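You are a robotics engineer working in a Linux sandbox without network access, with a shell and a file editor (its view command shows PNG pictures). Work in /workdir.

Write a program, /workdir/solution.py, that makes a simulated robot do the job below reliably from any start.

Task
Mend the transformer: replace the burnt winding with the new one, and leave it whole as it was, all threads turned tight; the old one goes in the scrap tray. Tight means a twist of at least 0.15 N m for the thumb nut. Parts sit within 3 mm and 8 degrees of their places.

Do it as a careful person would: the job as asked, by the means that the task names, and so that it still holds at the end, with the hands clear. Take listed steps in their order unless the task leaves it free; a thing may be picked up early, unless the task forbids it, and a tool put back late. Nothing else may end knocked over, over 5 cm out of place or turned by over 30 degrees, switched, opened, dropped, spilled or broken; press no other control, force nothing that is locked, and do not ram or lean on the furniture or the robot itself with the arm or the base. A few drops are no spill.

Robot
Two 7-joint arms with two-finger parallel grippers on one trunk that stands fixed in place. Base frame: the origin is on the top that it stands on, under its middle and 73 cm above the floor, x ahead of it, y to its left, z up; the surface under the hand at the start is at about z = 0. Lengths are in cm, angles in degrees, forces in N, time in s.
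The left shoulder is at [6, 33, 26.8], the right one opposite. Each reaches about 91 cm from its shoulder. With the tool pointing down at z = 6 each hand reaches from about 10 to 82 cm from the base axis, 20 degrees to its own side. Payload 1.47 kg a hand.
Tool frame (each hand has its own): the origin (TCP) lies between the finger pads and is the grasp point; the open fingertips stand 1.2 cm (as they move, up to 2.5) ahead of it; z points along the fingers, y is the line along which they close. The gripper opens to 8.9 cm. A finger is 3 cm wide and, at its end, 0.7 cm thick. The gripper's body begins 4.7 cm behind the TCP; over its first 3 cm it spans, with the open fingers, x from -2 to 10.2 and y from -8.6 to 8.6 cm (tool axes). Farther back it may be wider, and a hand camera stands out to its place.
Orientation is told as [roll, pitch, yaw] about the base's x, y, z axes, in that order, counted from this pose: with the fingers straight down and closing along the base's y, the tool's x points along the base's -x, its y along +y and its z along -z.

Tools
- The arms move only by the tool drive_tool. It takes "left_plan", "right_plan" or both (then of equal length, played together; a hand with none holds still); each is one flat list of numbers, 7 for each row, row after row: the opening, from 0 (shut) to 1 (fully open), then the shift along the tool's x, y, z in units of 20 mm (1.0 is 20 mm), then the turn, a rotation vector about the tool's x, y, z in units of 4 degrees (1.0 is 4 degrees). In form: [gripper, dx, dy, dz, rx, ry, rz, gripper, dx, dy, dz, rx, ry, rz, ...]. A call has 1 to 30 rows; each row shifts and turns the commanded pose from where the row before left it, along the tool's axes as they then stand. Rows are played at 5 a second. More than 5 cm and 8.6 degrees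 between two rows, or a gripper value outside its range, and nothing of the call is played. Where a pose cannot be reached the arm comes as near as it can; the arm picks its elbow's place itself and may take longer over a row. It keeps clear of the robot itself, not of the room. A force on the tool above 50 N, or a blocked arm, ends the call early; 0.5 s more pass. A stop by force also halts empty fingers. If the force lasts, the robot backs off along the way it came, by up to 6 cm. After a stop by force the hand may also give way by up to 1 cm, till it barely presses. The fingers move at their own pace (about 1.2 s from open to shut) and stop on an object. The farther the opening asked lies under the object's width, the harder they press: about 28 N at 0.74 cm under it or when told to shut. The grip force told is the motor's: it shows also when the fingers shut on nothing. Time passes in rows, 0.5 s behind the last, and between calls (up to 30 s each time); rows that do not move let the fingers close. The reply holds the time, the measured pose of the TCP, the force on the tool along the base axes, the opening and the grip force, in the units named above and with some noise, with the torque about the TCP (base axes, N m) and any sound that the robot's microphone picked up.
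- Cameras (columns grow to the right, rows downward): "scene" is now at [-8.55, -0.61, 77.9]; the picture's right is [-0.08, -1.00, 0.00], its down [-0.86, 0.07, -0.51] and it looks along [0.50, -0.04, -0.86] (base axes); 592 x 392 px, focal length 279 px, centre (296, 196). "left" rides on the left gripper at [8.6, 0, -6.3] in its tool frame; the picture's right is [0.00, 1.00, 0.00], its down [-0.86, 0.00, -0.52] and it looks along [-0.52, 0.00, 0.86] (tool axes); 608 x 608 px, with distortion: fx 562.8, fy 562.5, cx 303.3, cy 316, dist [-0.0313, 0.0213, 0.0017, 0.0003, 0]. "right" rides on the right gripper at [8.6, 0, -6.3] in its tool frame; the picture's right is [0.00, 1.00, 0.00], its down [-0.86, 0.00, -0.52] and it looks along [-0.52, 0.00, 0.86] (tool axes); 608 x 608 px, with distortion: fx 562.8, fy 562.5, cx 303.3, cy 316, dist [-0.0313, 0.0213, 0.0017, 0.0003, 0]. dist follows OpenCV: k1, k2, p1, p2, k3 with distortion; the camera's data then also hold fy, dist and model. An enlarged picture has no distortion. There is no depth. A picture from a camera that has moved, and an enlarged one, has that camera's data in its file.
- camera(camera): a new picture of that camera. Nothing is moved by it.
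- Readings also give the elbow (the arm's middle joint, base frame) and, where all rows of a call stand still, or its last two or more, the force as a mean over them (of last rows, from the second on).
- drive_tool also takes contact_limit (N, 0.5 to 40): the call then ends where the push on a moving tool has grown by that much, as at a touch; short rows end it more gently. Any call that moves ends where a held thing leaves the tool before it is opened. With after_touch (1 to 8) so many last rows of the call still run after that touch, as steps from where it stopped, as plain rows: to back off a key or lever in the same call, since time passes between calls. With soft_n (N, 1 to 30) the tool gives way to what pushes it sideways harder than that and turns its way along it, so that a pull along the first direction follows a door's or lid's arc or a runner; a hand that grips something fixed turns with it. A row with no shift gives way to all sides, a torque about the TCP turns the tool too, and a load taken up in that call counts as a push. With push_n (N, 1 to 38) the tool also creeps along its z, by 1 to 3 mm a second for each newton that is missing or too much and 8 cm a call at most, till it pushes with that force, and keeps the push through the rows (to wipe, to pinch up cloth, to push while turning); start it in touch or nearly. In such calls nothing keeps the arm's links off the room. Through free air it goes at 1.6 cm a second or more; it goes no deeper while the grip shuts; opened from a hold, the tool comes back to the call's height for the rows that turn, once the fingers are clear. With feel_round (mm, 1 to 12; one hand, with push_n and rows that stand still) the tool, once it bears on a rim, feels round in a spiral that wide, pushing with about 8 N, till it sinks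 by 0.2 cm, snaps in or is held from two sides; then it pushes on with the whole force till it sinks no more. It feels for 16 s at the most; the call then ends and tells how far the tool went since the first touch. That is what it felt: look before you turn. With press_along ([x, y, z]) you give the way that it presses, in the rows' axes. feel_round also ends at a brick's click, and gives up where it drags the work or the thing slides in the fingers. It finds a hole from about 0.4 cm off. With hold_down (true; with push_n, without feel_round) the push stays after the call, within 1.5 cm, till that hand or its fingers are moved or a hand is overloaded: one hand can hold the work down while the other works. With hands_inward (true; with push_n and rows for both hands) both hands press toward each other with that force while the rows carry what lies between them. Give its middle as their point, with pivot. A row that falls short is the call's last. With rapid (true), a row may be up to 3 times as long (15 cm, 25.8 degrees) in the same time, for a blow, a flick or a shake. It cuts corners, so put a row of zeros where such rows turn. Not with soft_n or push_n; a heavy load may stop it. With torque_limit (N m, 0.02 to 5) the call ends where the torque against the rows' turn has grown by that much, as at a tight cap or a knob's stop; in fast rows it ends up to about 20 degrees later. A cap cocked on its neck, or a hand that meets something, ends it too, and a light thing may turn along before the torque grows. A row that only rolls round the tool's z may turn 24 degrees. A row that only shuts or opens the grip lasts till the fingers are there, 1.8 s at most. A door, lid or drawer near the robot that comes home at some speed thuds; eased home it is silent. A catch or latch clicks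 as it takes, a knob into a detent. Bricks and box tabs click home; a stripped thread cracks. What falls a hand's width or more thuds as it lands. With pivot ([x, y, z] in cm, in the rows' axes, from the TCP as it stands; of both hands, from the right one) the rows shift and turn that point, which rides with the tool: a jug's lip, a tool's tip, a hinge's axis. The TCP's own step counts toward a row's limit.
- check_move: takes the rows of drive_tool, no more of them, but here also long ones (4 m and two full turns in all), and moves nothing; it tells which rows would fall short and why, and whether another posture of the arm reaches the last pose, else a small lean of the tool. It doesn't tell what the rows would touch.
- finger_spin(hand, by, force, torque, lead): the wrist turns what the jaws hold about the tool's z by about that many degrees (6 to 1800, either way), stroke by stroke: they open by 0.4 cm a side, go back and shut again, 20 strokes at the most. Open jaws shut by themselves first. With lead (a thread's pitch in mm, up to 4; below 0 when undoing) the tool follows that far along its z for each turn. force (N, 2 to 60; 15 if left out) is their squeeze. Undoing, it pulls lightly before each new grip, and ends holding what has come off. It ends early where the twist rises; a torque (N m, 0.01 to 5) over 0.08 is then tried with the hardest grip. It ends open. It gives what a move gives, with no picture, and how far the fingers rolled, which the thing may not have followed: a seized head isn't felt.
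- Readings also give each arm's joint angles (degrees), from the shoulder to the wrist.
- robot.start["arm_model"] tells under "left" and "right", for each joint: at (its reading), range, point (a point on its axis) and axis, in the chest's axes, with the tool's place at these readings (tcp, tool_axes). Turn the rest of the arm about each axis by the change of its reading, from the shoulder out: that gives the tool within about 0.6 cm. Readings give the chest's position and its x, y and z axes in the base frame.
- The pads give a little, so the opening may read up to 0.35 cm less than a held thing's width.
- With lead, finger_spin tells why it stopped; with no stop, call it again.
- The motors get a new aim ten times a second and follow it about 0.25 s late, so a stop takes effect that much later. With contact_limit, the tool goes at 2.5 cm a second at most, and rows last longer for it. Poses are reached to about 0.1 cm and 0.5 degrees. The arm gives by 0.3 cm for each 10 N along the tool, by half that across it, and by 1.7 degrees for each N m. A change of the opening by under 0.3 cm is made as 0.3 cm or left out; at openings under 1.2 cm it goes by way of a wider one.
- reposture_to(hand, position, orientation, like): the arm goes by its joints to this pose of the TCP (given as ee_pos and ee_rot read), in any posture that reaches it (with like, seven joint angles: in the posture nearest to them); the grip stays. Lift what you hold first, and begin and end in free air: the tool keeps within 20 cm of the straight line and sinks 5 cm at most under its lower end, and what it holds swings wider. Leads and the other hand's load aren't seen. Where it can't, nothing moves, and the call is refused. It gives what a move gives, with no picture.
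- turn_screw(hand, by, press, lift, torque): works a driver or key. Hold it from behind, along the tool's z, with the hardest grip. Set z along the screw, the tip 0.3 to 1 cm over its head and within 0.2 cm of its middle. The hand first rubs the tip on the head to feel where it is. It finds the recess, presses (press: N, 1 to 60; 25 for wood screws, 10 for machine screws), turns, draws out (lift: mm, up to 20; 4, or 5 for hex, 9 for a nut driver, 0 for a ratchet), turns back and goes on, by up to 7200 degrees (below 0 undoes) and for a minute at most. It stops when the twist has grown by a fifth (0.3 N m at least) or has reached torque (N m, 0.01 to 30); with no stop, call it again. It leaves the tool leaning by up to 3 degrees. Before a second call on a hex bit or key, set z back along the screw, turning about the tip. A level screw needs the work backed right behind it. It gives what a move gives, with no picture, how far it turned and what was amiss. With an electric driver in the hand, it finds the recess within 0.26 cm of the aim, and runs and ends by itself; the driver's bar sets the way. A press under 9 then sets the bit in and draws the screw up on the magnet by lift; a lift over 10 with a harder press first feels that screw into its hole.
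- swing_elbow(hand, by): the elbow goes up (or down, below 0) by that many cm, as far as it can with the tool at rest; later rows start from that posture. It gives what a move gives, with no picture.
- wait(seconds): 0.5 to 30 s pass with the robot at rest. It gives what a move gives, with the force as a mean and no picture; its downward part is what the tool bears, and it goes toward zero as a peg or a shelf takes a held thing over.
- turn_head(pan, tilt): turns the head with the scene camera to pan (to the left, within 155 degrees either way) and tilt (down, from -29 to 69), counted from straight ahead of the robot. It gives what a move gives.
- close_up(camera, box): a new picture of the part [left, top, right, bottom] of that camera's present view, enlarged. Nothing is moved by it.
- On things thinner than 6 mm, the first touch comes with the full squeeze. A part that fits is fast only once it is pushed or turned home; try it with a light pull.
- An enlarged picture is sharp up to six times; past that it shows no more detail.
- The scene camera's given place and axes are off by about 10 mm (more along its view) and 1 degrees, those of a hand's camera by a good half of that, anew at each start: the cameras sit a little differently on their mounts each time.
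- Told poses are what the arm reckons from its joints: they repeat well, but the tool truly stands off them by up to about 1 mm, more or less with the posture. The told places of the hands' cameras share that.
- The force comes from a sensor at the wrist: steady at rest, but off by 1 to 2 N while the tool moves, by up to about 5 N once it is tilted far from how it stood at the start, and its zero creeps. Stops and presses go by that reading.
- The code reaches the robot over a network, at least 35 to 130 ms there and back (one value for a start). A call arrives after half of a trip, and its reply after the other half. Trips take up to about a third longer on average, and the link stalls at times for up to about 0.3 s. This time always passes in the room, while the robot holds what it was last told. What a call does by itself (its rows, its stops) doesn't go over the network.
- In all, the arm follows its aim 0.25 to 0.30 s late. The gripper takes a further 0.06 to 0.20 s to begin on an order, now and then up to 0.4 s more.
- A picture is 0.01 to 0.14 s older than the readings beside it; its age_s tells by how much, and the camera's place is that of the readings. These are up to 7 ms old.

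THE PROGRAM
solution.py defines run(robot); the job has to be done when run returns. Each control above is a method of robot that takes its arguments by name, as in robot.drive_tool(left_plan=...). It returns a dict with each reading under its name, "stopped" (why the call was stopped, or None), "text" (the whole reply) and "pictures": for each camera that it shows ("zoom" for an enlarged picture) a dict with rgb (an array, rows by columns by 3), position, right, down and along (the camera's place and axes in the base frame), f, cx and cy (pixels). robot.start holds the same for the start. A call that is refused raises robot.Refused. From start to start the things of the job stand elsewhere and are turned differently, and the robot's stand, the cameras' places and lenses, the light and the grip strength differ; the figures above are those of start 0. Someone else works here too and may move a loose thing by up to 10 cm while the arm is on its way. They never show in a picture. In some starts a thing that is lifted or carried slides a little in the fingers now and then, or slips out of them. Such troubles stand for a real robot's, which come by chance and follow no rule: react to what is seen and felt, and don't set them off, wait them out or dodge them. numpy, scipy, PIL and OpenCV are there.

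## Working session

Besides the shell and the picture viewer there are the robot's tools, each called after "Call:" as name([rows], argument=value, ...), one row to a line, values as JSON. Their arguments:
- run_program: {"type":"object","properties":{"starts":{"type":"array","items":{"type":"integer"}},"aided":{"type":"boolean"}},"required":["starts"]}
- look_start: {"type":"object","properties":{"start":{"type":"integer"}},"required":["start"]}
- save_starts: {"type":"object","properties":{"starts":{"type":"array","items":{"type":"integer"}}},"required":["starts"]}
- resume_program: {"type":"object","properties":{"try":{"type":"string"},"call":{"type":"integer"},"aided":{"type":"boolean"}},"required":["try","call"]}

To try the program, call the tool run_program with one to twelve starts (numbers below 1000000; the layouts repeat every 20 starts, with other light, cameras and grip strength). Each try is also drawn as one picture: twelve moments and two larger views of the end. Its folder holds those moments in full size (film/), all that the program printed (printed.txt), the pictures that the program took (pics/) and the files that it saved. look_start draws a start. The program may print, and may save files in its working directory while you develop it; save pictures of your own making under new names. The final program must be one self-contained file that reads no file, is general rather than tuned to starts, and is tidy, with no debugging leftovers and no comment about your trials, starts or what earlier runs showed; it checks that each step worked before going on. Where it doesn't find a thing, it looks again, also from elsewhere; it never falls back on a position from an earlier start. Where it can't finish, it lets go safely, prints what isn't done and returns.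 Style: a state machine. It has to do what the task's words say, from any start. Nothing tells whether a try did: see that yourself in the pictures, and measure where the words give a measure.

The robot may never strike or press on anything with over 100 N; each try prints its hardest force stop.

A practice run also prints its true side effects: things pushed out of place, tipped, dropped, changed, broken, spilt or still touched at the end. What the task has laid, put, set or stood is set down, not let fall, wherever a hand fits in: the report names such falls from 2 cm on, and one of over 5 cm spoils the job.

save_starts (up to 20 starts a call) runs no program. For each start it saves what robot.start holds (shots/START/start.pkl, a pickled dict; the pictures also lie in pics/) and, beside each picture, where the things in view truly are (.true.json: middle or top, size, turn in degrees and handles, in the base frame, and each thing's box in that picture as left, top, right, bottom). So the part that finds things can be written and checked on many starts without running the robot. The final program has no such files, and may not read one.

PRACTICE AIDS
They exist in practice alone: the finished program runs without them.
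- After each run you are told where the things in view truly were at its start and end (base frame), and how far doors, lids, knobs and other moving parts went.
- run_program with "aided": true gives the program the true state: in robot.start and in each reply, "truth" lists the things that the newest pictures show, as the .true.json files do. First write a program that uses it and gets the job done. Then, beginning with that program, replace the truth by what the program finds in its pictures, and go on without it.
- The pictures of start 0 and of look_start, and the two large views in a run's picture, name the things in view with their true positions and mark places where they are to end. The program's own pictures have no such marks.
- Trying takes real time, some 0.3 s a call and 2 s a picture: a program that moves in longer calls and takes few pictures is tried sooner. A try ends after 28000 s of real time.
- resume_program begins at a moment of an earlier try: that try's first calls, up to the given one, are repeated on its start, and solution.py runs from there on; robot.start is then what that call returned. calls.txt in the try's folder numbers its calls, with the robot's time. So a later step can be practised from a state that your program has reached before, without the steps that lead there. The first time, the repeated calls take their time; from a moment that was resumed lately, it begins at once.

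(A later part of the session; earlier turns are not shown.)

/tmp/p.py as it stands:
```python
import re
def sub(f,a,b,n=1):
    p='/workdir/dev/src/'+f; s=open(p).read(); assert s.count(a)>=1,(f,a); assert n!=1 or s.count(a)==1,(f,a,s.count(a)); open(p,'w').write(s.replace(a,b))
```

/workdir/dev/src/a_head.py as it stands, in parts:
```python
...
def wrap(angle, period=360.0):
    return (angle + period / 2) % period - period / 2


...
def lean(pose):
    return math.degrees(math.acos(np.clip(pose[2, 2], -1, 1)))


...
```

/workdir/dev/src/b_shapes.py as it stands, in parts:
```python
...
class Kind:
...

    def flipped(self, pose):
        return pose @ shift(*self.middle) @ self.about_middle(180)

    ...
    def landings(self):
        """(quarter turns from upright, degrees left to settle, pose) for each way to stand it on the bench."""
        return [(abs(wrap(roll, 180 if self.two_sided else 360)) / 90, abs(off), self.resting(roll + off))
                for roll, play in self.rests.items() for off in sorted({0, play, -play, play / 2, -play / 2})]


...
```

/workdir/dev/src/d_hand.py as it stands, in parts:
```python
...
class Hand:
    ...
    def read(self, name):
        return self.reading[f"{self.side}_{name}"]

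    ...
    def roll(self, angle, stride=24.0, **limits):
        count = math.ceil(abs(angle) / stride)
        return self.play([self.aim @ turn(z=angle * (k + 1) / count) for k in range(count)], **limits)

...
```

```bash
cd /workdir; cat -n dev/src/g_job.py
```

```text
     1	# ---------------------------------------------------------------- the job
     2	
     3	TIGHT = 0.3
     4	SURVEY = [((26, -16, HIGH), -90, 12), ((24, 14, HIGH), -90, 12), ((32, 12, HIGH), 180, 8),
     5	          ((34, -16, HIGH), 180, 8), ((22, -3, HIGH), -10, 5)]
     6	PARKING = [(15, 62, HIGH + 2), (20, 78, HIGH + 2)]
     7	PATIENCE = 24
     8	QUARTER_TURN = 300      # the cost of a part that is put down a quarter turn off upright
     9	
    10	
    11	class State(Enum):
    12	    STOW = auto()
    13	    SURVEY = auto()
    14	    CALIBRATE = auto()
    15	    CHOOSE = auto()
    16	    SEARCH = auto()
    17	    UNSCREW = auto()
    18	    PICK = auto()
    19	    SET_DOWN = auto()
    20	    INSERT = auto()
    21	    SCREW_DOWN = auto()
    22	    INSPECT = auto()
    23	    RECOVER = auto()
    24	    GIVE_UP = auto()
    25	    FINISH = auto()
    26	    DONE = auto()
    27	
    28	
    29	class Job:
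    30	    """The state machine. Each state is the method of its name, which returns the next state."""
    31	
    32	    def __init__(self, robot):
    33	        self.robot, self.scene = robot, Scene()
    34	        self.worker = Worker(robot, self.scene)
    35	        self.hand = self.worker.hand
    36	        self.step = self.thing = self.trouble = None
    37	        self.views = []
    38	        self.stowed = self.scrapped = self.inspected = False
    39	        self.effort, self.setbacks = Counter(), Counter()
    40	
    41	    def run(self):
    42	        state = State.STOW
    43	        while state is not State.DONE:
    44	            self.step = step = state, self.thing, self.scrapped
    45	            self.effort[step] += state not in (State.CHOOSE, State.RECOVER)
    46	            if self.effort[step] + 2 * self.setbacks[step] > PATIENCE:
    47	                state = State.GIVE_UP
    48	            try:
    49	                state = getattr(self, state.name.lower())()
    50	            except (Setback, self.robot.Refused) as trouble:
    51	                print(f"{state.name.lower()}: {trouble}")
    52	                self.trouble = trouble
    53	                self.setbacks[step] += 1
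    54	                state = {State.GIVE_UP: State.FINISH, State.FINISH: State.DONE}.get(state, State.RECOVER)
    55	
    56	    @property
    57	    def retries(self):
    58	        """How often the present step has gone wrong."""
    59	        return self.setbacks[self.step]
    60	
    61	    # getting ready
    62	
    63	    def stow(self):
    64	        """Put the left arm out of the way and give the right one a posture to work from."""
    65	        idle = Hand(self.robot, "left", self.hand.reading)
    66	        idle.draw_in()
    67	        self.hand.draw_in()
    68	        for point in PARKING:
    69	            idle.reposture(tool_pose(point, -110), swivel=75)
    70	        self.hand.reposture(tool_pose(*SURVEY[0]))
    71	        self.stowed = True
    72	        return State.CHOOSE
    73	
    74	    def survey_views(self, attempt):
    75	        """Views of the whole bench, from other places with each attempt."""
    76	        aside = turn(z=140 * attempt)[:3, 0] * min(attempt, 1) * 7
    77	        for point, yaw, tilt in SURVEY:
    78	            pose = tool_pose(point + aside, yaw, tilt)
    79	            if self.hand.reaches(self.worker.path(pose)):
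    80	                self.worker.travel(pose)
    81	                yield self.worker.look()
    82	
    83	    def survey(self):
    84	        scene = self.scene
    85	        self.views = list(self.survey_views(self.setbacks.total()))
    86	        scene.mount.bench = commonest_tint(self.views)
    87	        found = scene.candidates(scene.frame, self.views)
    88	        if not found or found[0][1] < SEEN:
    89	            raise Setback("the transformer is not to be seen")
    90	        scene.frame.pose = found[0][0]
    91	        return State.CALIBRATE
    92	
    93	    def calibrate(self):
    94	        scene, worker, hand = self.scene, self.worker, self.hand
    95	        middle = (*scene.frame.pose[:2, 3], TALLEST - 4)
    96	        for wrist in (-130, -45, 45, 130)[::1 if hand.wrist_at(hand.aim) < 0 else -1]:
    97	            pose = tool_pose(middle, hand.wrist(middle, wrist)) @ shift(x=-1)
    98	            poses = [*hand.route(hand.aim, pose), pose]
    99	            if hand.reaches(poses):
   100	                worker.move(poses)
   101	                self.views.append(worker.look())
   102	        scene.calibrate(self.views)
   103	        for view in self.views:
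   104	            scene.carve(view)
   105	        scene.explain(scene.frame)
   106	        return State.CHOOSE
   107	
   108	    # deciding
   109	
   110	    def next_part(self):
   111	        """The part whose turn it is: off from the top down to the burnt winding, then on again."""
   112	        scene = self.scene
   113	        if scene.burnt.place == "frame":
   114	            return [part for part in scene.parts if part.place == "frame"][-1]
   115	        if scene.burnt.place != "tray":
   116	            return scene.burnt
   117	        return next((part for part in scene.parts[1:]
   118	                     if part.place != "frame" or (part.kind is NUT and not part.tight)), None)
   119	
   120	    def choose(self):
   121	        scene, worker = self.scene, self.worker
   122	        if not scene.calibrated:
   123	            return State.SURVEY if self.stowed else State.STOW
   124	        lost = [thing for thing in (scene.frame, scene.tray, *scene.parts) if thing.place == "lost"]
   125	        if lost:
   126	            self.thing = lost[0]
   127	            return State.SEARCH
   128	        self.views, due = [], self.next_part()
   129	        if worker.held:
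   130	            self.thing = worker.held
   131	            ready = worker.held is due and due is not scene.burnt and worker.holds_squarely()
   132	            return State.INSERT if ready else State.SET_DOWN
   133	        fallen = [part for part in scene.parts if part.place == "loose" and not part.stands]
   134	        self.thing = part = fallen[0] if fallen else due
   135	        if not part:
   136	            return State.INSPECT
   137	        if part.kind is NUT and part.place == "frame":
   138	            return State.UNSCREW if scene.burnt.place == "frame" else State.SCREW_DOWN
   139	        return State.PICK
   140	
   141	    # finding
   142	
   143	    def wide_views(self, thing):
   144	        """Batches of views that cover ever more of the bench."""
   145	        yield self.views
   146	        yield list(self.survey_views(self.retries))
   147	        centre = (self.scene.frame if thing.pose is None else thing).pose[:3, 3]
   148	        for bearing in (-90, 90, 0, 180):
   149	            point = centre + 24 * turn(z=bearing + 45 * self.retries)[:3, 0]
   150	            yield list(islice(self.worker.look_round(point), 3))
   151	
   152	    def look_over(self, point):
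   153	        """Views of the point from all round, which also tell whether the frame was nudged."""
   154	        scene, views = self.scene, list(self.worker.look_round(point))
   155	        showing = [view for view in views if view.shows(scene.frame.middle[None], [])[0]]
   156	        if scene.frame.place == "loose" and len(showing) > 1:
   157	            scene.confirm(scene.frame, showing, 2.0)
   158	        return views
   159	
   160	    def sightings(self, thing):
   161	        """(pose, rating) for each place at which a look from all round shows the thing."""
   162	        scene, visited = self.scene, []
   163	        leads = [] if thing.pose is None else [thing.pose]
   164	        for views in self.wide_views(thing):
   165	            leads += [pose for pose, _ in scene.candidates(thing, views)] if views else []
   166	            for _ in range(3):
   167	                leads = [lead for lead in leads if all(gap(level(lead), there) > 5 for there in visited)]
   168	                if not leads:
   169	                    break
   170	                visited.append(level(leads[0]))
   171	                found = scene.candidates(thing, self.look_over(leads[0][:3, 3]))
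   172	                if found and gap(level(found[0][0]), visited[-1]) <= 8:
   173	                    yield found[0]
   174	                leads = [pose for pose, merit in found if merit > SEEN] + leads
   175	            leads = []
   176	
   177	    def search(self):
   178	        scene, thing = self.scene, self.thing
   179	        found = []
   180	        for pose, merit in self.sightings(thing):
   181	            if merit > SEEN:
   182	                found.append((merit - 0.07 * sum(gap(pose, mirage) < 2 for mirage in scene.mirages), pose))
   183	            if found and found[-1][0] > FOUND:
   184	                break
   185	        if not found:
   186	            raise NoWay(f"the {thing.name} is not to be seen")
   187	        thing.pose, thing.place = max(found, key=lambda pair: pair[0])[1], "loose"
   188	        scene.explain(thing)
   189	        if thing.seat and thing.kind is not NUT and scene.on_seat(thing):
   190	            thing.place = "frame"
   191	        elif thing is scene.burnt and self.scrapped and scene.in_tray(thing):
   192	            thing.place = "tray"
   193	        return State.CHOOSE
   194	
   195	    # the nuts
   196	
   197	    def onto_nut(self, nut, wrist):
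   198	        """The option for the fingers round a nut on its stud, at that wrist angle."""
   199	        nut.pose[2, 3] = self.scene.seat(nut)[2, 3]
   200	        return Option(0.0, upright_grasp(nut, self.hand.wrist(nut.pose[:3, 3], wrist)), NUT.width)
   201	
   202	    def wrist_span(self, nut):
   203	        """The widest range of the wrist over which the hand can turn on the nut; less after setbacks."""
   204	        obstacles, spans = self.scene.obstacles(nut), [[]]
   205	        nut.pose = self.scene.seat(nut)
   206	        for wrist in range(-135, 136, 15):
   207	            option = self.onto_nut(nut, wrist)
   208	            if room_at(option, obstacles) > 1.0 and self.hand.reaches(self.worker.path(option.pose)):
   209	                spans[-1].append(wrist)
   210	            else:
   211	                spans.append([])
   212	        widest = max(spans, key=len)
   213	        if len(widest) < 5:
   214	            raise NoWay(f"no room to turn the {nut.name}")
   215	        margin = min(self.retries, (len(widest) - 5) // 2, 2)
   216	        return widest[margin], widest[-1 - margin]
   217	
   218	    def stroke(self, nut, angle, **limits):
   219	        """Turn the gripped nut, downward by positive angles; tells whether it went the whole way."""
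   220	        before = self.hand.wrist_at(self.hand.pose)
   221	        whole = self.hand.roll(angle, free=False, **limits)
   222	        nut.thread -= PITCH * (self.hand.wrist_at(self.hand.pose) - before) / 360
   223	        return whole
   224	
   225	    def take_new_hold(self, nut, wrist):
   226	        hand = self.hand
   227	        hand.grip(NUT.width + FINGER_PLAY)
   228	        hand.roll(wrist - hand.wrist_at(hand.aim))
   229	        self.worker.nudge(self.onto_nut(nut, wrist).pose)
   230	
   231	    def comes_off(self):
   232	        """Pull lightly on the gripped nut, a little higher each time."""
   233	        for _ in range(4):
   234	            self.hand.rise(0.2, rest=2, free=False)
   235	            if self.hand.read("wrist_force")[2] < self.worker.tare - 3.0:
   236	                return False
   237	        return True
   238	
   239	    def spin(self, by, torque):
   240	        hand = self.hand
   241	        hand.reading = self.robot.finger_spin(hand=hand.side, by=by, force=45, torque=torque,
   242	                                              lead=math.copysign(10 * PITCH, by))
   243	        hand.aim, hand.opening = hand.pose, hand.width
   244	        return hand.reading["stopped"] or ""
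   245	
   246	    def unscrew(self):
   247	        worker, nut = self.worker, self.thing
   248	        low, high = self.wrist_span(nut)
   249	        worker.approach(nut, [self.onto_nut(nut, high)])
   250	        if nut.thread < PITCH:
   251	            self.spin(-45, 0.8)
   252	            nut.thread += PITCH * 45 / 360
   253	        while nut.thread < 2 * THREAD:
   254	            self.take_new_hold(nut, high)
   255	            worker.shut_on(nut)
   256	            in_hand = held_pose(nut, self.onto_nut(nut, high).pose)
   257	            self.stroke(nut, low - high)
   258	            if nut.thread > THREAD - 1.5 * PITCH and self.comes_off():
   259	                worker.take(nut, in_hand)
   260	                nut.thread = THREAD
   261	                worker.withdraw()
   262	                return State.CHOOSE
   263	        nut.thread = 0.0
   264	        raise Setback(f"the {nut.name} does not come off")
   265	
   266	    def start_thread(self, nut, last_wrist):
   267	        """Turn the held nut onto its stud, pressing lightly, and try it with a pull."""
   268	        hand, axis = self.hand, (self.hand.aim @ self.worker.in_hand)[:3, 3]
   269	        sweep = last_wrist - hand.wrist_at(hand.aim)
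   270	        start = raised(hand.pose, -0.12)
   271	        hand.play([raised(turned(start, -angle, axis), -PITCH * angle / 360)
   272	                   for angle in np.linspace(0, sweep, 2 + int(sweep / 8))], free=False)
   273	        if self.comes_off():
   274	            raise Setback(f"the {nut.name} did not take the thread")
   275	        nut.thread -= PITCH * sweep / 360
   276	
   277	    def screw_down(self):
   278	        worker, nut = self.worker, self.thing
   279	        low, high = self.wrist_span(nut)
   280	        worker.approach(nut, [self.onto_nut(nut, low)])
   281	        for _ in range(round(2 * 360 * THREAD / PITCH / (high - low))):
   282	            worker.shut_on(nut)
   283	            whole = self.stroke(nut, high - low, torque_limit=0.06)
   284	            nut.thread = max(nut.thread, 0.0)
   285	            self.take_new_hold(nut, low)
   286	            if whole and nut.thread > 0:
   287	                continue
   288	            if "torque asked" in self.spin(60, TIGHT):
   289	                nut.thread, nut.tight = 0.0, True
   290	                worker.withdraw()
   291	                return State.CHOOSE
   292	            nut.thread -= PITCH * 60 / 360
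   293	            self.take_new_hold(nut, low)
   294	        raise Setback(f"the {nut.name} does not get tight")
   295	
   296	    # taking and placing
   297	
   298	    def urge(self, part):
   299	        """How much it matters that the part is put down upright."""
   300	        return 20 if part is self.scene.burnt else QUARTER_TURN
   301	
   302	    def ease_out(self, part, goal):
   303	        """Draw the gripped part out of its place; one that is caught there is let go again."""
   304	        worker, hand = self.worker, self.hand
   305	        start = hand.aim
   306	        free = hand.play(hand.straight(start, goal, 0.4), contact_limit=7)
   307	        worker.check_hold()
   308	        if not free:
   309	            hand.line(start, stride=0.5, contact_limit=6)
   310	            worker.release("lost")
   311	            worker.failed_grasps.append(start)
   312	            if part.kind is NUT and gap(part.pose, self.scene.seat(part)) < 0.6:
   313	                part.place = "frame"
   314	            raise Setback(f"the {part.name} is caught")
   315	
   316	    def pick(self):
   317	        worker, hand, part = self.worker, self.hand, self.thing
   318	
   319	        def putting_down(grasp):
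   320	            ways = placements(part.kind, held_pose(part, grasp.pose), grasp.width, self.urge(part))
   321	            return min(cost for cost, _ in ways)
   322	
   323	        seated = part.place == "frame"
   324	        if seated:
   325	            part.pose = self.scene.seat(part)
   326	        worker.approach(part, plain_grasps(part) if seated else all_grasps(part), putting_down)
   327	        worker.shut_on(part)
   328	        worker.take(part, held_pose(part, worker.grasp.pose))
   329	        if seated:
   330	            self.ease_out(part, raised(hand.aim, part.kind.rim + 0.5))
   331	        elif not part.stands:
   332	            backward = (slant(hand.aim) > 35) != self.retries % 2
   333	            self.ease_out(part, backed(hand.aim, 5.0) if backward else raised(hand.aim, 4.0))
   334	        worker.withdraw()
   335	        return State.CHOOSE
   336	
   337	    def tray_places(self):
   338	        return [(2 * math.hypot(x, y), self.scene.tray.pose @ shift(x, y, TRAY.shape[0].high))
   339	                for x in (-1.5, 0, 1.5) for y in (-3, 0, 3)]
   340	
   341	    def bench_places(self, part, wanted_room, best_radius):
   342	        """(cost, pose) on the free bench near the frame, best ahead of the robot and within easy reach."""
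   343	        scene, cells = self.scene, self.scene.cells[::2, ::2].reshape(-1, 3)
   344	        taken = cKDTree(scene.obstacles(part)[:, :2])
   345	        radii = np.linalg.norm(cells[:, :2] - self.hand.shoulder[:2], axis=1)
   346	        awkward = np.max([best_radius - radii, radii - FARTHEST_REACH, 10 - cells[:, 0]], 0, initial=0)
   347	        costs = np.linalg.norm(cells - scene.frame.pose[:3, 3], axis=1) + 3 * awkward
   348	        places = []
   349	        for yaw in (0, 90) if part.kind.period else (0,):
   350	            pose = turn(z=heading(scene.frame.pose) + yaw)
   351	            outline = along_outline(part.shape[0].outline, 2.0)[0] @ pose[:2, :2].T
   352	            room = taken.query(cells[:, None, :2] + outline)[0].min(1)
   353	            totals = costs + 8 * np.maximum(wanted_room - room, 0) + yaw / 30
   354	            places += [(totals[k], shift(*cells[k]) @ pose) for k in np.flatnonzero(room > 2)]
   355	        return sorted(places, key=lambda place: place[0])
   356	
   357	    def set_down_options(self, part):
   358	        """A part that will need turning up goes where there is room for it, facing the arm."""
   359	        worker, hand = self.worker, self.hand
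   360	        if part is self.scene.burnt:
   361	            near = roomy = self.tray_places()
   362	        else:
   363	            near, roomy = self.bench_places(part, 5.0, 26)[:80], self.bench_places(part, 10.0, 44)[:400:4]
   364	        for cost, tool in placements(part.kind, worker.in_hand, worker.grasp.width, self.urge(part)):
   365	            unfinished = cost > QUARTER_TURN
   366	            plain = not unfinished and slant(tool) < 25
   367	            spins = [turn(z=spin) @ tool for spin in range(0, 360, plain * part.kind.period or 15)]
   368	            for (distance, place), spun in product(near if plain else roomy, spins):
   369	                pose = place @ spun
   370	                facing = 0.4 * abs(hand.wrist_at(pose)) if unfinished else 0.0
   371	                yield Option(cost + distance + facing, pose, worker.grasp.width)
   372	
   373	    def set_down(self):
   374	        scene, worker, part = self.scene, self.worker, self.worker.held
   375	        scrap = part is scene.burnt
   376	        hover = STUD_TOP + 1.0 if scrap else LOOSE_TOP + 1.0
   377	        obstacles = scene.obstacles(part)
   378	
   379	        def turning_up(option):
   380	            """How hard it will be to take the part again from the side, where that is needed."""
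   381	            if scrap or lean(option.pose @ worker.in_hand) % (180 if part.kind.two_sided else 360) < 55:
   382	                return 0.0
   383	            point = option.pose[:3, 3]
   384	            steep = tool_pose(point, self.hand.wrist(point, 0), max(TILTS))
   385	            return min(150.0, worker.hardship(Option(0.0, steep, part.kind.width), obstacles))
   386	
   387	        goal = worker.best_of(self.set_down_options(part), part, lambda pose: raised(pose, hover), turning_up).pose
   388	        planned = worker.in_hand
   389	        worker.travel(raised(goal, hover))
   390	        view = worker.look()
   391	        seen = worker.check_grip(view)
   392	        if not alike(planned, worker.in_hand, 1.0, 10):
   393	            return State.CHOOSE
   394	        goal = goal @ planned @ inv(worker.in_hand)
   395	        if scrap:
   396	            before = scene.tray.pose
   397	            worker.sight(scene.tray, view)
   398	            goal = shift(*(scene.tray.pose - before)[:2, 3]) @ goal
   399	        worker.nudge(raised(goal, hover))
   400	        if worker.touch_down(goal, 3) > 0.8 and seen and self.retries < 3:
   401	            under = scene.cells_under(Body(part.shape, goal @ worker.in_hand).corners(), 1.0)
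   402	            scene.heights[under] = 0.0 if scrap else LOOSE_TOP
   403	            raise Setback(f"the {part.name} does not reach the bench")
   404	        worker.release("tray" if scrap else "loose")
   405	        part.pose = settled(part.kind, part.pose)
   406	        self.scrapped |= scrap
   407	        if not scrap and not (seen and part.stands):
   408	            part.place = "lost"
   409	        worker.withdraw()
   410	        return State.CHOOSE
   411	
   412	    def line_up(self, part, goal):
   413	        """Bring the held part just over its seat by eye; gives the tool's pose for the part at home."""
   414	        scene, worker = self.scene, self.worker
   415	        spin = turn(z=heading(inv(scene.seat(part)) @ goal @ worker.in_hand))
   416	        hover, low = self.hand.aim[2, 3] - goal[2, 3], part.kind.rim + 0.7
   417	        for _ in range(6):
   418	            view = worker.look()
   419	            worker.sight(scene.frame, view)
   420	            worker.trusts_grip = worker.check_grip(view)
   421	            if not worker.holds_squarely():
   422	                raise Setback(f"the {part.name} does not sit well in the fingers")
   423	            before, goal = goal, scene.seat(part) @ spin @ inv(worker.in_hand)
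   424	            worker.nudge(raised(goal, hover))
   425	            if gap(before, goal) < 0.3:
   426	                if hover < low + 0.8:
   427	                    break
   428	                worker.creep(raised(goal, hover := low))
   429	        return goal
   430	
   431	    def insert(self):
   432	        scene, worker, hand, part = self.scene, self.worker, self.hand, self.worker.held
   433	        seat = scene.seat(part)
   434	        hover = worker.safe_height(seat[:3, 3]) - seat[2, 3]
   435	        options = [Option(0.0, seat @ turn(z=spin) @ inv(worker.in_hand), part.kind.width)
   436	                   for spin in range(0, 360, part.kind.period or 15)]
   437	        first, last = self.wrist_span(part) if part.kind is NUT else (0, 0)
   438	        for option in options if part.kind is NUT else ():
   439	            option.cost = abs(hand.wrist_at(option.pose) - first - 5)
   440	        goal = worker.best_of(options, part, lambda pose: raised(pose, hover)).pose
   441	        worker.travel(raised(goal, hover))
   442	        goal = self.line_up(part, goal)
   443	        worker.trusts_grip = self.retries % 2 == 0
   444	        if worker.touch_down(goal, 5) > 0.25:
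   445	            hand.play([hand.aim] * 2, push_n=8, feel_round=4)
   446	            worker.check_hold()
   447	            if hand.pose[2, 3] - goal[2, 3] > 0.25:
   448	                raise Setback(f"the {part.name} does not go home")
   449	        if part.kind is NUT:
   450	            self.start_thread(part, last)
   451	        worker.release("frame")
   452	        worker.withdraw()
   453	        if part.kind is not NUT and not worker.sight(part, worker.look()):
   454	            part.place = "lost"
   455	        return State.CHOOSE
   456	
   457	    # ending
   458	
   459	    def inspect(self):
   460	        """Look the finished work over: the scrap in the tray, and the nuts down on the bar."""
   461	        scene, worker = self.scene, self.worker
   462	        for view in islice(worker.look_round(scene.tray.pose[:3, 3]), 1):
   463	            worker.sight(scene.tray, view)
   464	            worker.sight(scene.burnt, view)
   465	        if not scene.in_tray(scene.burnt):
   466	            scene.burnt.place = "lost"
   467	            raise Setback("the burnt winding is not in the tray")
   468	        views = list(worker.look_round(scene.frame.pose[:3, 3]))
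   469	        scene.frame.pose, merit = scene.examine(scene.frame, scene.frame.pose, views)
   470	        if merit < SEEN:
   471	            scene.frame.place = "lost"
   472	            raise Setback("the transformer is not where it was")
   473	        for nut in scene.parts[-2:]:
   474	            nut.pose, merit = fit(NUT.shape, scene.seat(nut), views, scene.bodies(nut), (0.1, 0.1, 1, 1, 1, 1))
   475	            height = nut.pose[2, 3] - scene.seat(nut)[2, 3]
   476	            if merit > SEEN and height > 0.35:
   477	                self.thing, nut.tight, nut.thread = nut, False, min(height, THREAD)
   478	                return State.UNSCREW
   479	        self.inspected = True
   480	        return State.FINISH
   481	
   482	    def recover(self):
   483	        """Let go of what is stuck, get clear, and where there was no way, look for one."""
   484	        scene, worker, hand, thing = self.scene, self.worker, self.hand, self.thing
   485	        if not worker.held and hand.opening == 0:
   486	            hand.grip(min(FULL_OPENING, max(hand.width, 2.0) + FINGER_PLAY))
   487	        try:
   488	            worker.withdraw()
   489	        except NoWay as trouble:
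   490	            self.trouble = trouble
   491	        if thing is scene.burnt and thing.place == "loose" and scene.in_tray(thing):
   492	            thing.place, self.scrapped = "tray", True
   493	        elif isinstance(self.trouble, NoWay) and self.stowed:
   494	            hand.draw_in()
   495	            hand.reposture(tool_pose(*SURVEY[0]))
   496	            if thing and scene.calibrated:
   497	                list(worker.look_round((thing if thing.place == "loose" else scene.frame).pose[:3, 3]))
   498	        return State.CHOOSE
   499	
   500	    def give_up(self):
   501	        """Put down what is held: in a good place if there is one, else gently where it is."""
   502	        worker, hand = self.worker, self.hand
   503	        try:
   504	            if worker.held:
   505	                self.set_down()
   506	        finally:
   507	            if worker.held:
   508	                hand.rise(-hand.aim[2, 3], stride=0.5, contact_limit=3)
   509	                worker.release("lost")
   510	        return State.FINISH
   511	
   512	    def finish(self):
   513	        scene = self.scene
   514	        if not self.inspected:
   515	            undone = ["the burnt winding is not in the tray"] * (scene.burnt.place != "tray")
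   516	            undone += [f"the {part.name} is not on the frame" for part in scene.parts[1:] if part.place != "frame"]
   517	            undone += [f"the {nut.name} is not known to be tight" for nut in scene.parts[-2:] if not nut.tight]
   518	            print("Not done:", "; ".join(undone) or "the work could not be looked over")
   519	            self.hand.grip(min(FULL_OPENING, self.hand.width + FINGER_PLAY))
   520	            self.worker.withdraw()
   521	        self.worker.travel(tool_pose(*SURVEY[0]))
   522	        return State.DONE
   523	
   524	
   525	def run(robot):
   526	    Job(robot).run()
```

```bash
cd /workdir; cat dev/spy.py dev/hooks.py dev/dropper.py dev/ev.sh dev/pl.py dev/vt.py
```

```text
# ---- dev only: logs every call and stores pictures with the truth
import pickle, time
_log = open('log.txt', 'w')
def log(*a): print(*a, file=_log, flush=True)
class Spy:
    def __init__(s, robot):
        s.robot, s.start, s.Refused = robot, robot.start, robot.Refused
        s.n = 0; s.k = 0; s.tag = ''; s.truth = robot.start.get('truth'); s.last = robot.start
    def __getattr__(s, name):
        f = getattr(s.robot, name)
        def call(**kw):
            s.n += 1
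            try: r = f(**kw)
            except s.Refused as e:
                log(s.n, name, 'REFUSED', e); raise
            h = 'left' if 'left_plan' in kw or 'left' in (kw.get('hand'), kw.get('camera')) else 'right'
            keys = ('clock', 'left_', 'right_', 'chest', 'head pan', 'right joints', 'left joints', 'taken')
            ex = ' | '.join(l for l in r['text'].split('\n') if not l.startswith(keys))
            opts = {k: (len(v) // 7 if k.endswith('plan') else v) for k, v in kw.items()}
            if h + '_ee_pos' in r:
                s.last = r
                st = f"t={r['clock']} p={r[h+'_ee_pos']} r={r[h+'_ee_rot']} F={r[h+'_wrist_force']} M={r[h+'_moment']} w={r[h+'_grip_width']} g={r[h+'_grip_force']} J={[round(j) for j in r[h+'_joint angles']]}".replace(', ', ',')
            else: st = ''
            if name in ('camera', 'close_up'):
                s.k += 1; s.truth = r.get('truth')
                pic = list(r['pictures'].values())[0]
                q = s.last
                pose = shift(*q[h+'_ee_pos']) @ turn(*q[h+'_ee_rot']) @ turn(y=180)
                pickle.dump(dict(pic=pic, pose=pose, width=q[h+'_grip_width'], truth=s.truth, tag=s.tag, call=s.n), open(f'v{s.k:03d}_{s.tag}.pkl', 'wb'))
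                log(s.n, name, f'v{s.k:03d}_{s.tag}')
            else: log(s.n, name.replace('drive_tool', 'D'), str(opts).replace("'", '').replace('_plan', ''), st, ex[:400])
            return r
        return call
# ---- dev only: logs states and fits beside the truth
TRUE={'transformer':'transformer frame','scrap tray':'scrap tray','burnt winding':'burnt winding','new winding':'new winding','collar':'red insulating collar','upper core':'upper ferrite core','clamp bar':'clamp bar','first thumb nut':'thumb nut','second thumb nut':'thumb nut'}
def _f(a): return '['+','.join('%.2f'%v for v in a)+']'
def _cmp(name,kind,pose):
    c=Body(kind.shape,np.eye(4)).corners(); mid=carry(pose,(c.min(0)+c.max(0))/2)
    out=f"{name} mid={_f(mid)} yaw={heading(pose):.1f} lean={lean(pose):.1f}"
    T=[t for t in (_spy.truth or []) if t['name']==TRUE[name]]
    if T:
        t=min(T,key=lambda t:np.linalg.norm(mid-t['centre'])); out+=f" TRUE {t['centre']} yaw={t['yaw']} tilt={t['tilt']} err={_f(mid-t['centre'])}"
    return out
_fit=fit; _merits=[]
def fit(*a,**k):
    r=_fit(*a,**k); _merits.append(round(r[1],2)); return r
def _wrap(cls,name,after):
    f=getattr(cls,name)
    def g(self,*a,**k):
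        _merits.clear(); t0=time.process_time(); r=f(self,*a,**k); after(self,r,time.process_time()-t0,*a); return r
    setattr(cls,name,g)
_wrap(Scene,'confirm',lambda s,r,t,thing,*a: log('   # confirm',r,_merits,_cmp(thing.name,thing.kind,thing.pose)))
_wrap(Scene,'candidates',lambda s,r,t,thing,*a: log('   # candidates',thing.name,'%.1fs'%t,sorted(_merits)[::-1][:6],[_cmp(thing.name,thing.kind,p) for p,_ in r[:1]]))
_wrap(Scene,'calibrate',lambda s,r,t,*a: log('   # mount',_f(step_of(s.mount.pose)),_merits,_cmp('transformer',FRAME,s.frame.pose)))
_wrap(Worker,'sight',lambda s,r,t,thing,*a: thing.place=='frame' and log('   # seated',_merits,_cmp(thing.name,thing.kind,thing.pose)))
_wrap(Worker,'check_grip',lambda s,r,t,*a: log('   # grip',r,_merits,'in_hand',_f(s.in_hand[:3,3]),'tilt',_f(np.degrees(np.arcsin(s.in_hand[:2,2]))),_cmp(s.held.name,s.held.kind,s.held.pose)))
_wrap(Worker,'touch_down',lambda s,r,t,*a: log('   # touch %s above %.2f'%(s.held.name,r)))
_wrap(Worker,'best_of',lambda s,r,t,o,part,*a: log('   # best %.1fs'%t,_f(r.pose[:3,3]),_f(tool_angles(r.pose)),'w %.2f play %.1f cost %.0f wrist %.0f room %.2f'%(r.width,r.play,r.cost,s.hand.wrist_at(r.pose),room_at(r,s.scene.obstacles(part)))))
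_wrap(Job,'wrist_span',lambda s,r,t,*a: log('   # span',r))
def _state(name):
    f=getattr(Job,name)
    def g(self):
        _spy.tag=name; log(f"== {name} {self.thing.name if self.thing else ''} call={_spy.n} real={time.time()-_t0:.0f}")
        if name not in ('choose',):
            try: pickle.dump(dict(things=[(t.name,t.place,t.pose,t.thread,t.tight) for t in (self.scene.frame,self.scene.tray,*self.scene.parts)],mount=(self.scene.mount.pose,self.scene.mount.bench),heights=self.scene.heights.astype(np.float16),in_hand=self.worker.in_hand,aim=self.hand.aim,opening=self.hand.opening),open(f's{_spy.n:04d}_{name}.pkl','wb'))
            except Exception as e: log(e)
        try: return f(self)
        except Setback as e: log('!! setback',e); raise
    setattr(Job,name,g)
for _s in State:
    if _s not in (State.DONE,State.CHOOSE): _state(_s.name.lower())
_t0=time.time()
def run(robot):
    global _spy
    import resource
    _spy=Spy(robot); job=Job(_spy); job.run(); log('end real %.0f cpu %.0f mem %d'%(time.time()-_t0,time.process_time(),resource.getrusage(0).ru_maxrss/1e3))
# ---- dev only: lets held parts fall at random moments of a carry
import random
DROP=dict(rows=(4,26),chance=0.3,most=1,total=3,names=None)
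_drops=Counter(); _count=[None]; _rng=random.Random()
_take=Worker.take
def take(self,part,*a):
    _take(self,part,*a); _count[0]=None
    key=(part.name,self.scene.burnt.place=='tray')
    if _drops[key]<DROP['most'] and sum(_drops.values())<DROP['total'] and _rng.random()<DROP['chance'] and (not DROP['names'] or part.name in DROP['names']):
        _count[0]=[_rng.randint(*DROP['rows']),self,key]
Worker.take=take
_getattr=Spy.__getattr__
def _ga(s,name):
    f=_getattr(s,name)
    if name!='drive_tool': return f
    def call(**kw):
        c=_count[0]
        if not c or not c[1].held or 'right_plan' not in kw or kw['right_plan'][0]>0 or 'push_n' in kw: return f(**kw)
        rows=np.array(kw['right_plan']).reshape(-1,7)
        if c[0]>=len(rows): c[0]-=len(rows); return f(**kw)
        k=c[0]; _count[0]=None; _drops[c[2]]+=1
        rows=rows[:k+3]; rows[k:,0]=min(1,(c[1].hand.width+1.0)/8.9)
        log('@@ drop',c[2])
        f(**{**kw,'right_plan':rows.ravel().tolist()})
        f(right_plan=[rows[-1,0],0,0,0,0,0,0]*2)
        r=dict(f(right_plan=[0.0]*7)); r['stopped']='the held thing left the tool'; r['text']+='\nthe commanded pose is now the measured one'
        return r
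    return call
Spy.__getattr__=_ga
#!/bin/bash
# ev.sh RUNDIR BEFORE AFTER [N]: log lines round the first N setbacks
grep -v 'check_move' $1/log.txt | grep -B${2:-6} -A${3:-6} -m${4:-1} '^!!' | sed -E 's/ J=\[[^]]*\]//; s/ M=\[[^]]*\]//' | cut -c1-${5:-330}
# dev: offline planner set-up from a state file
import sys,glob,pickle,os,time
exec(''.join(open(f).read() for f in sorted(glob.glob('/workdir/dev/src/*.py'))))
np.set_printoptions(precision=2,suppress=True,linewidth=160)
class Fake:
    class Refused(Exception): pass
    start={'right_ee_pos':[26,-16,36],'right_ee_rot':[0,0,-90],'right_grip_width':8.9}
    def check_move(s,**k): return {'text':'every row is in reach'}
def job_for(f):
    st=pickle.load(open(f,'rb')); J=Job(Fake()); S=J.scene
    S.mount.pose,S.mount.bench=st['mount']; S.heights=st['heights'].astype(float); S.calibrated=True
    J.hand.aim,J.hand.opening=st['aim'],st['opening']
    for t,(n,place,pose,thread,tight) in zip((S.frame,S.tray,*S.parts),st['things']):
        t.place,t.pose,t.thread,t.tight=place,pose,thread,tight
        if place=='hand': t.pose=st['aim']@st['in_hand']; J.worker.held=t; J.worker.in_hand=st['in_hand']; J.worker.grasp=Option(0,st['aim'],t.kind.width)
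    return J
# dev: vision test helpers
import sys,glob,pickle,os,time
exec(''.join(open(f).read() for f in sorted(glob.glob('/workdir/dev/src/[abce]*.py'))))
from PIL import Image,ImageDraw
def load(f,mount):
    d=pickle.load(open(f,'rb')); v=View(d['pic'],d['pose'],d['width'],mount); v.d=d; v.name=f; pic=d['pic']; v.u8=cv2.undistort(np.asarray(pic['rgb']),v.lens,np.asarray(pic.get('dist',[0.0]*5))); return v
def truth(v,name,k=0):
    c=[t for t in v.d['truth'] if t['name']==name]
    if len(c)>k:
        t=c[k]; return shift(*t['centre'])@turn(z=t['yaw'])@shift(z=-t['size'][2]/2)
SEATS={'burnt winding':(2.2,0,3.4),'collar':(2.2,0,5.9),'core':(0,0,5.0),'bar':(0,0,8.6),'nut':(6,0,9.6),'nut2':(-6,0,9.6),'new winding':(2.2,0,3.4)}
KINDS={'burnt winding':BURNT_WINDING,'collar':COLLAR,'core':CORE,'bar':BAR,'nut':NUT,'nut2':NUT,'new winding':NEW_WINDING}
def whole(names=('burnt winding','collar','core','bar','nut','nut2')):
    return FRAME.shape+[p.moved(np.array(SEATS[n]),0.5) for n in names for p in KINDS[n].shape]
def draw(v,traces,scale=2,box=None,col=True):
    im=cv2.resize(((v.u8/255)**0.8*255).astype(np.uint8),None,fx=scale,fy=scale,interpolation=cv2.INTER_CUBIC)
    for t in traces:
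        if not len(t): continue
        px,_=t.pixels(); off,m=t.search(1.5)
        for p,mm in zip(px,m/t.weights):
            cv2.circle(im,tuple(np.round(((p+0.5)*scale-0.5)*16).astype(int).tolist()),20,(0,255,0) if mm>0.4 else (255,0,255),-1,cv2.LINE_AA,4)
    if box is not None: im=im[int(box[1]*scale):int(box[3]*scale),int(box[0]*scale):int(box[2]*scale)]
    return im
def show(ims,cols,out='/tmp/z.png'):
    h=max(i.shape[0] for i in ims); w=max(i.shape[1] for i in ims); rows=(len(ims)+cols-1)//cols
    W=np.zeros((rows*h,cols*w,3),np.uint8)
    for k,i in enumerate(ims): W[(k//cols)*h:(k//cols)*h+i.shape[0],(k%cols)*w:(k%cols)*w+i.shape[1]]=i
    Image.fromarray(W).save(out)
np.set_printoptions(precision=3,suppress=True,linewidth=160)
def scene_for(f,after=False):
    """Scene as the program knew it before the state in which picture f was taken, and the view."""
    d=pickle.load(open(f,'rb')); ss=sorted(glob.glob(os.path.dirname(f)+'/s*.pkl'))
    s=[x for x in ss if int(os.path.basename(x)[1:5])<d['call']][-1]; st=pickle.load(open(s,'rb'))
    S=Scene(); S.mount.pose,S.mount.bench=st['mount']; S.heights=st['heights'].astype(float); S.st=st; S.calibrated=st['things'][0][1]!='lost'
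    v=load(f,S.mount)
    for t,(n,place,pose,thread,tight) in zip((S.frame,S.tray,*S.parts),st['things']):
        t.place,t.pose,t.thread,t.tight=place.replace('bench','loose'),pose,thread,tight
        if place=='hand': t.pose=v.tool@st['in_hand']
        if place=='frame' and S.frame.pose is not None: t.pose=S.seat(t)
    return S,v
def render(v,b,others):
    px=v.project(b.corners()); lo,hi=np.maximum(px.min(0),0),np.minimum(px.max(0),607)
    if (hi<=lo).any(): return None
    g=np.mgrid[lo[0]:hi[0]:30j,lo[1]:hi[1]:30j].reshape(2,-1).T
    back=inv(b.pose); eye=carry(back,v.camera[:3,3]); rays=v.rays(g)@back[:3,:3].T
    a=np.array([p.hit(eye,rays,-0.15) for p in b.shape]); o=np.array([p.hit(eye,rays,0.1) for p in b.shape])
    k=a.argmin(0); ok=np.isfinite(a.min(0))&(o.argmin(0)==k)
    pts=carry(b.pose,eye+rays[ok]*a.min(0)[ok,None]); s=v.shows(pts,others,0.15)
    return g[ok][s],k[ok][s]
```

View /workdir/start0/pics/000_scene.png

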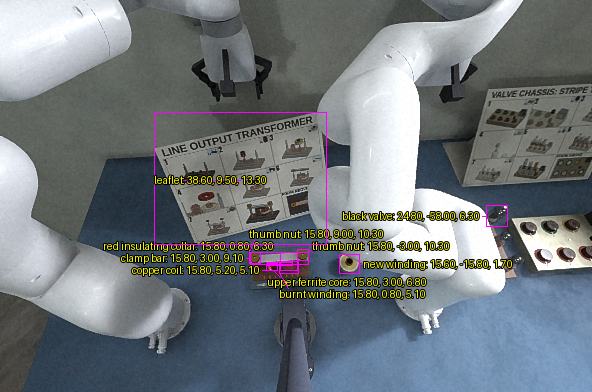

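```bash
cd /workdir; cat > /tmp/e.py <<'EOF'
exec(open('/tmp/p.py').read())
sub('b_shapes.py','''    def flipped(self, pose):''','''    def off_upright(self, roll):
        """How many degrees it is from standing when turned over by roll."""
        return abs(wrap(roll, 180 if self.two_sided else 360))

    def flipped(self, pose):''')
sub('b_shapes.py','''[(abs(wrap(roll, 180 if self.two_sided else 360)) / 90, abs(off)''','''[(self.off_upright(roll) / 90, abs(off)''')
sub('g_job.py','''lean(option.pose @ worker.in_hand) % (180 if part.kind.two_sided else 360) < 55''','''part.kind.off_upright(lean(option.pose @ worker.in_hand)) < 55''')
EOF
python3 /tmp/e.py; dev/build.sh dev dev/dropper.py; ls runs | tail -5; df -h /workdir | tail -1; du -sh runs
```

```text
2045 solution.py
027_start16
027_start2
027_start3
027_start4
027_start5
/dev/vda        252G  5.0G   77G   7% /
3.5G	runs
```

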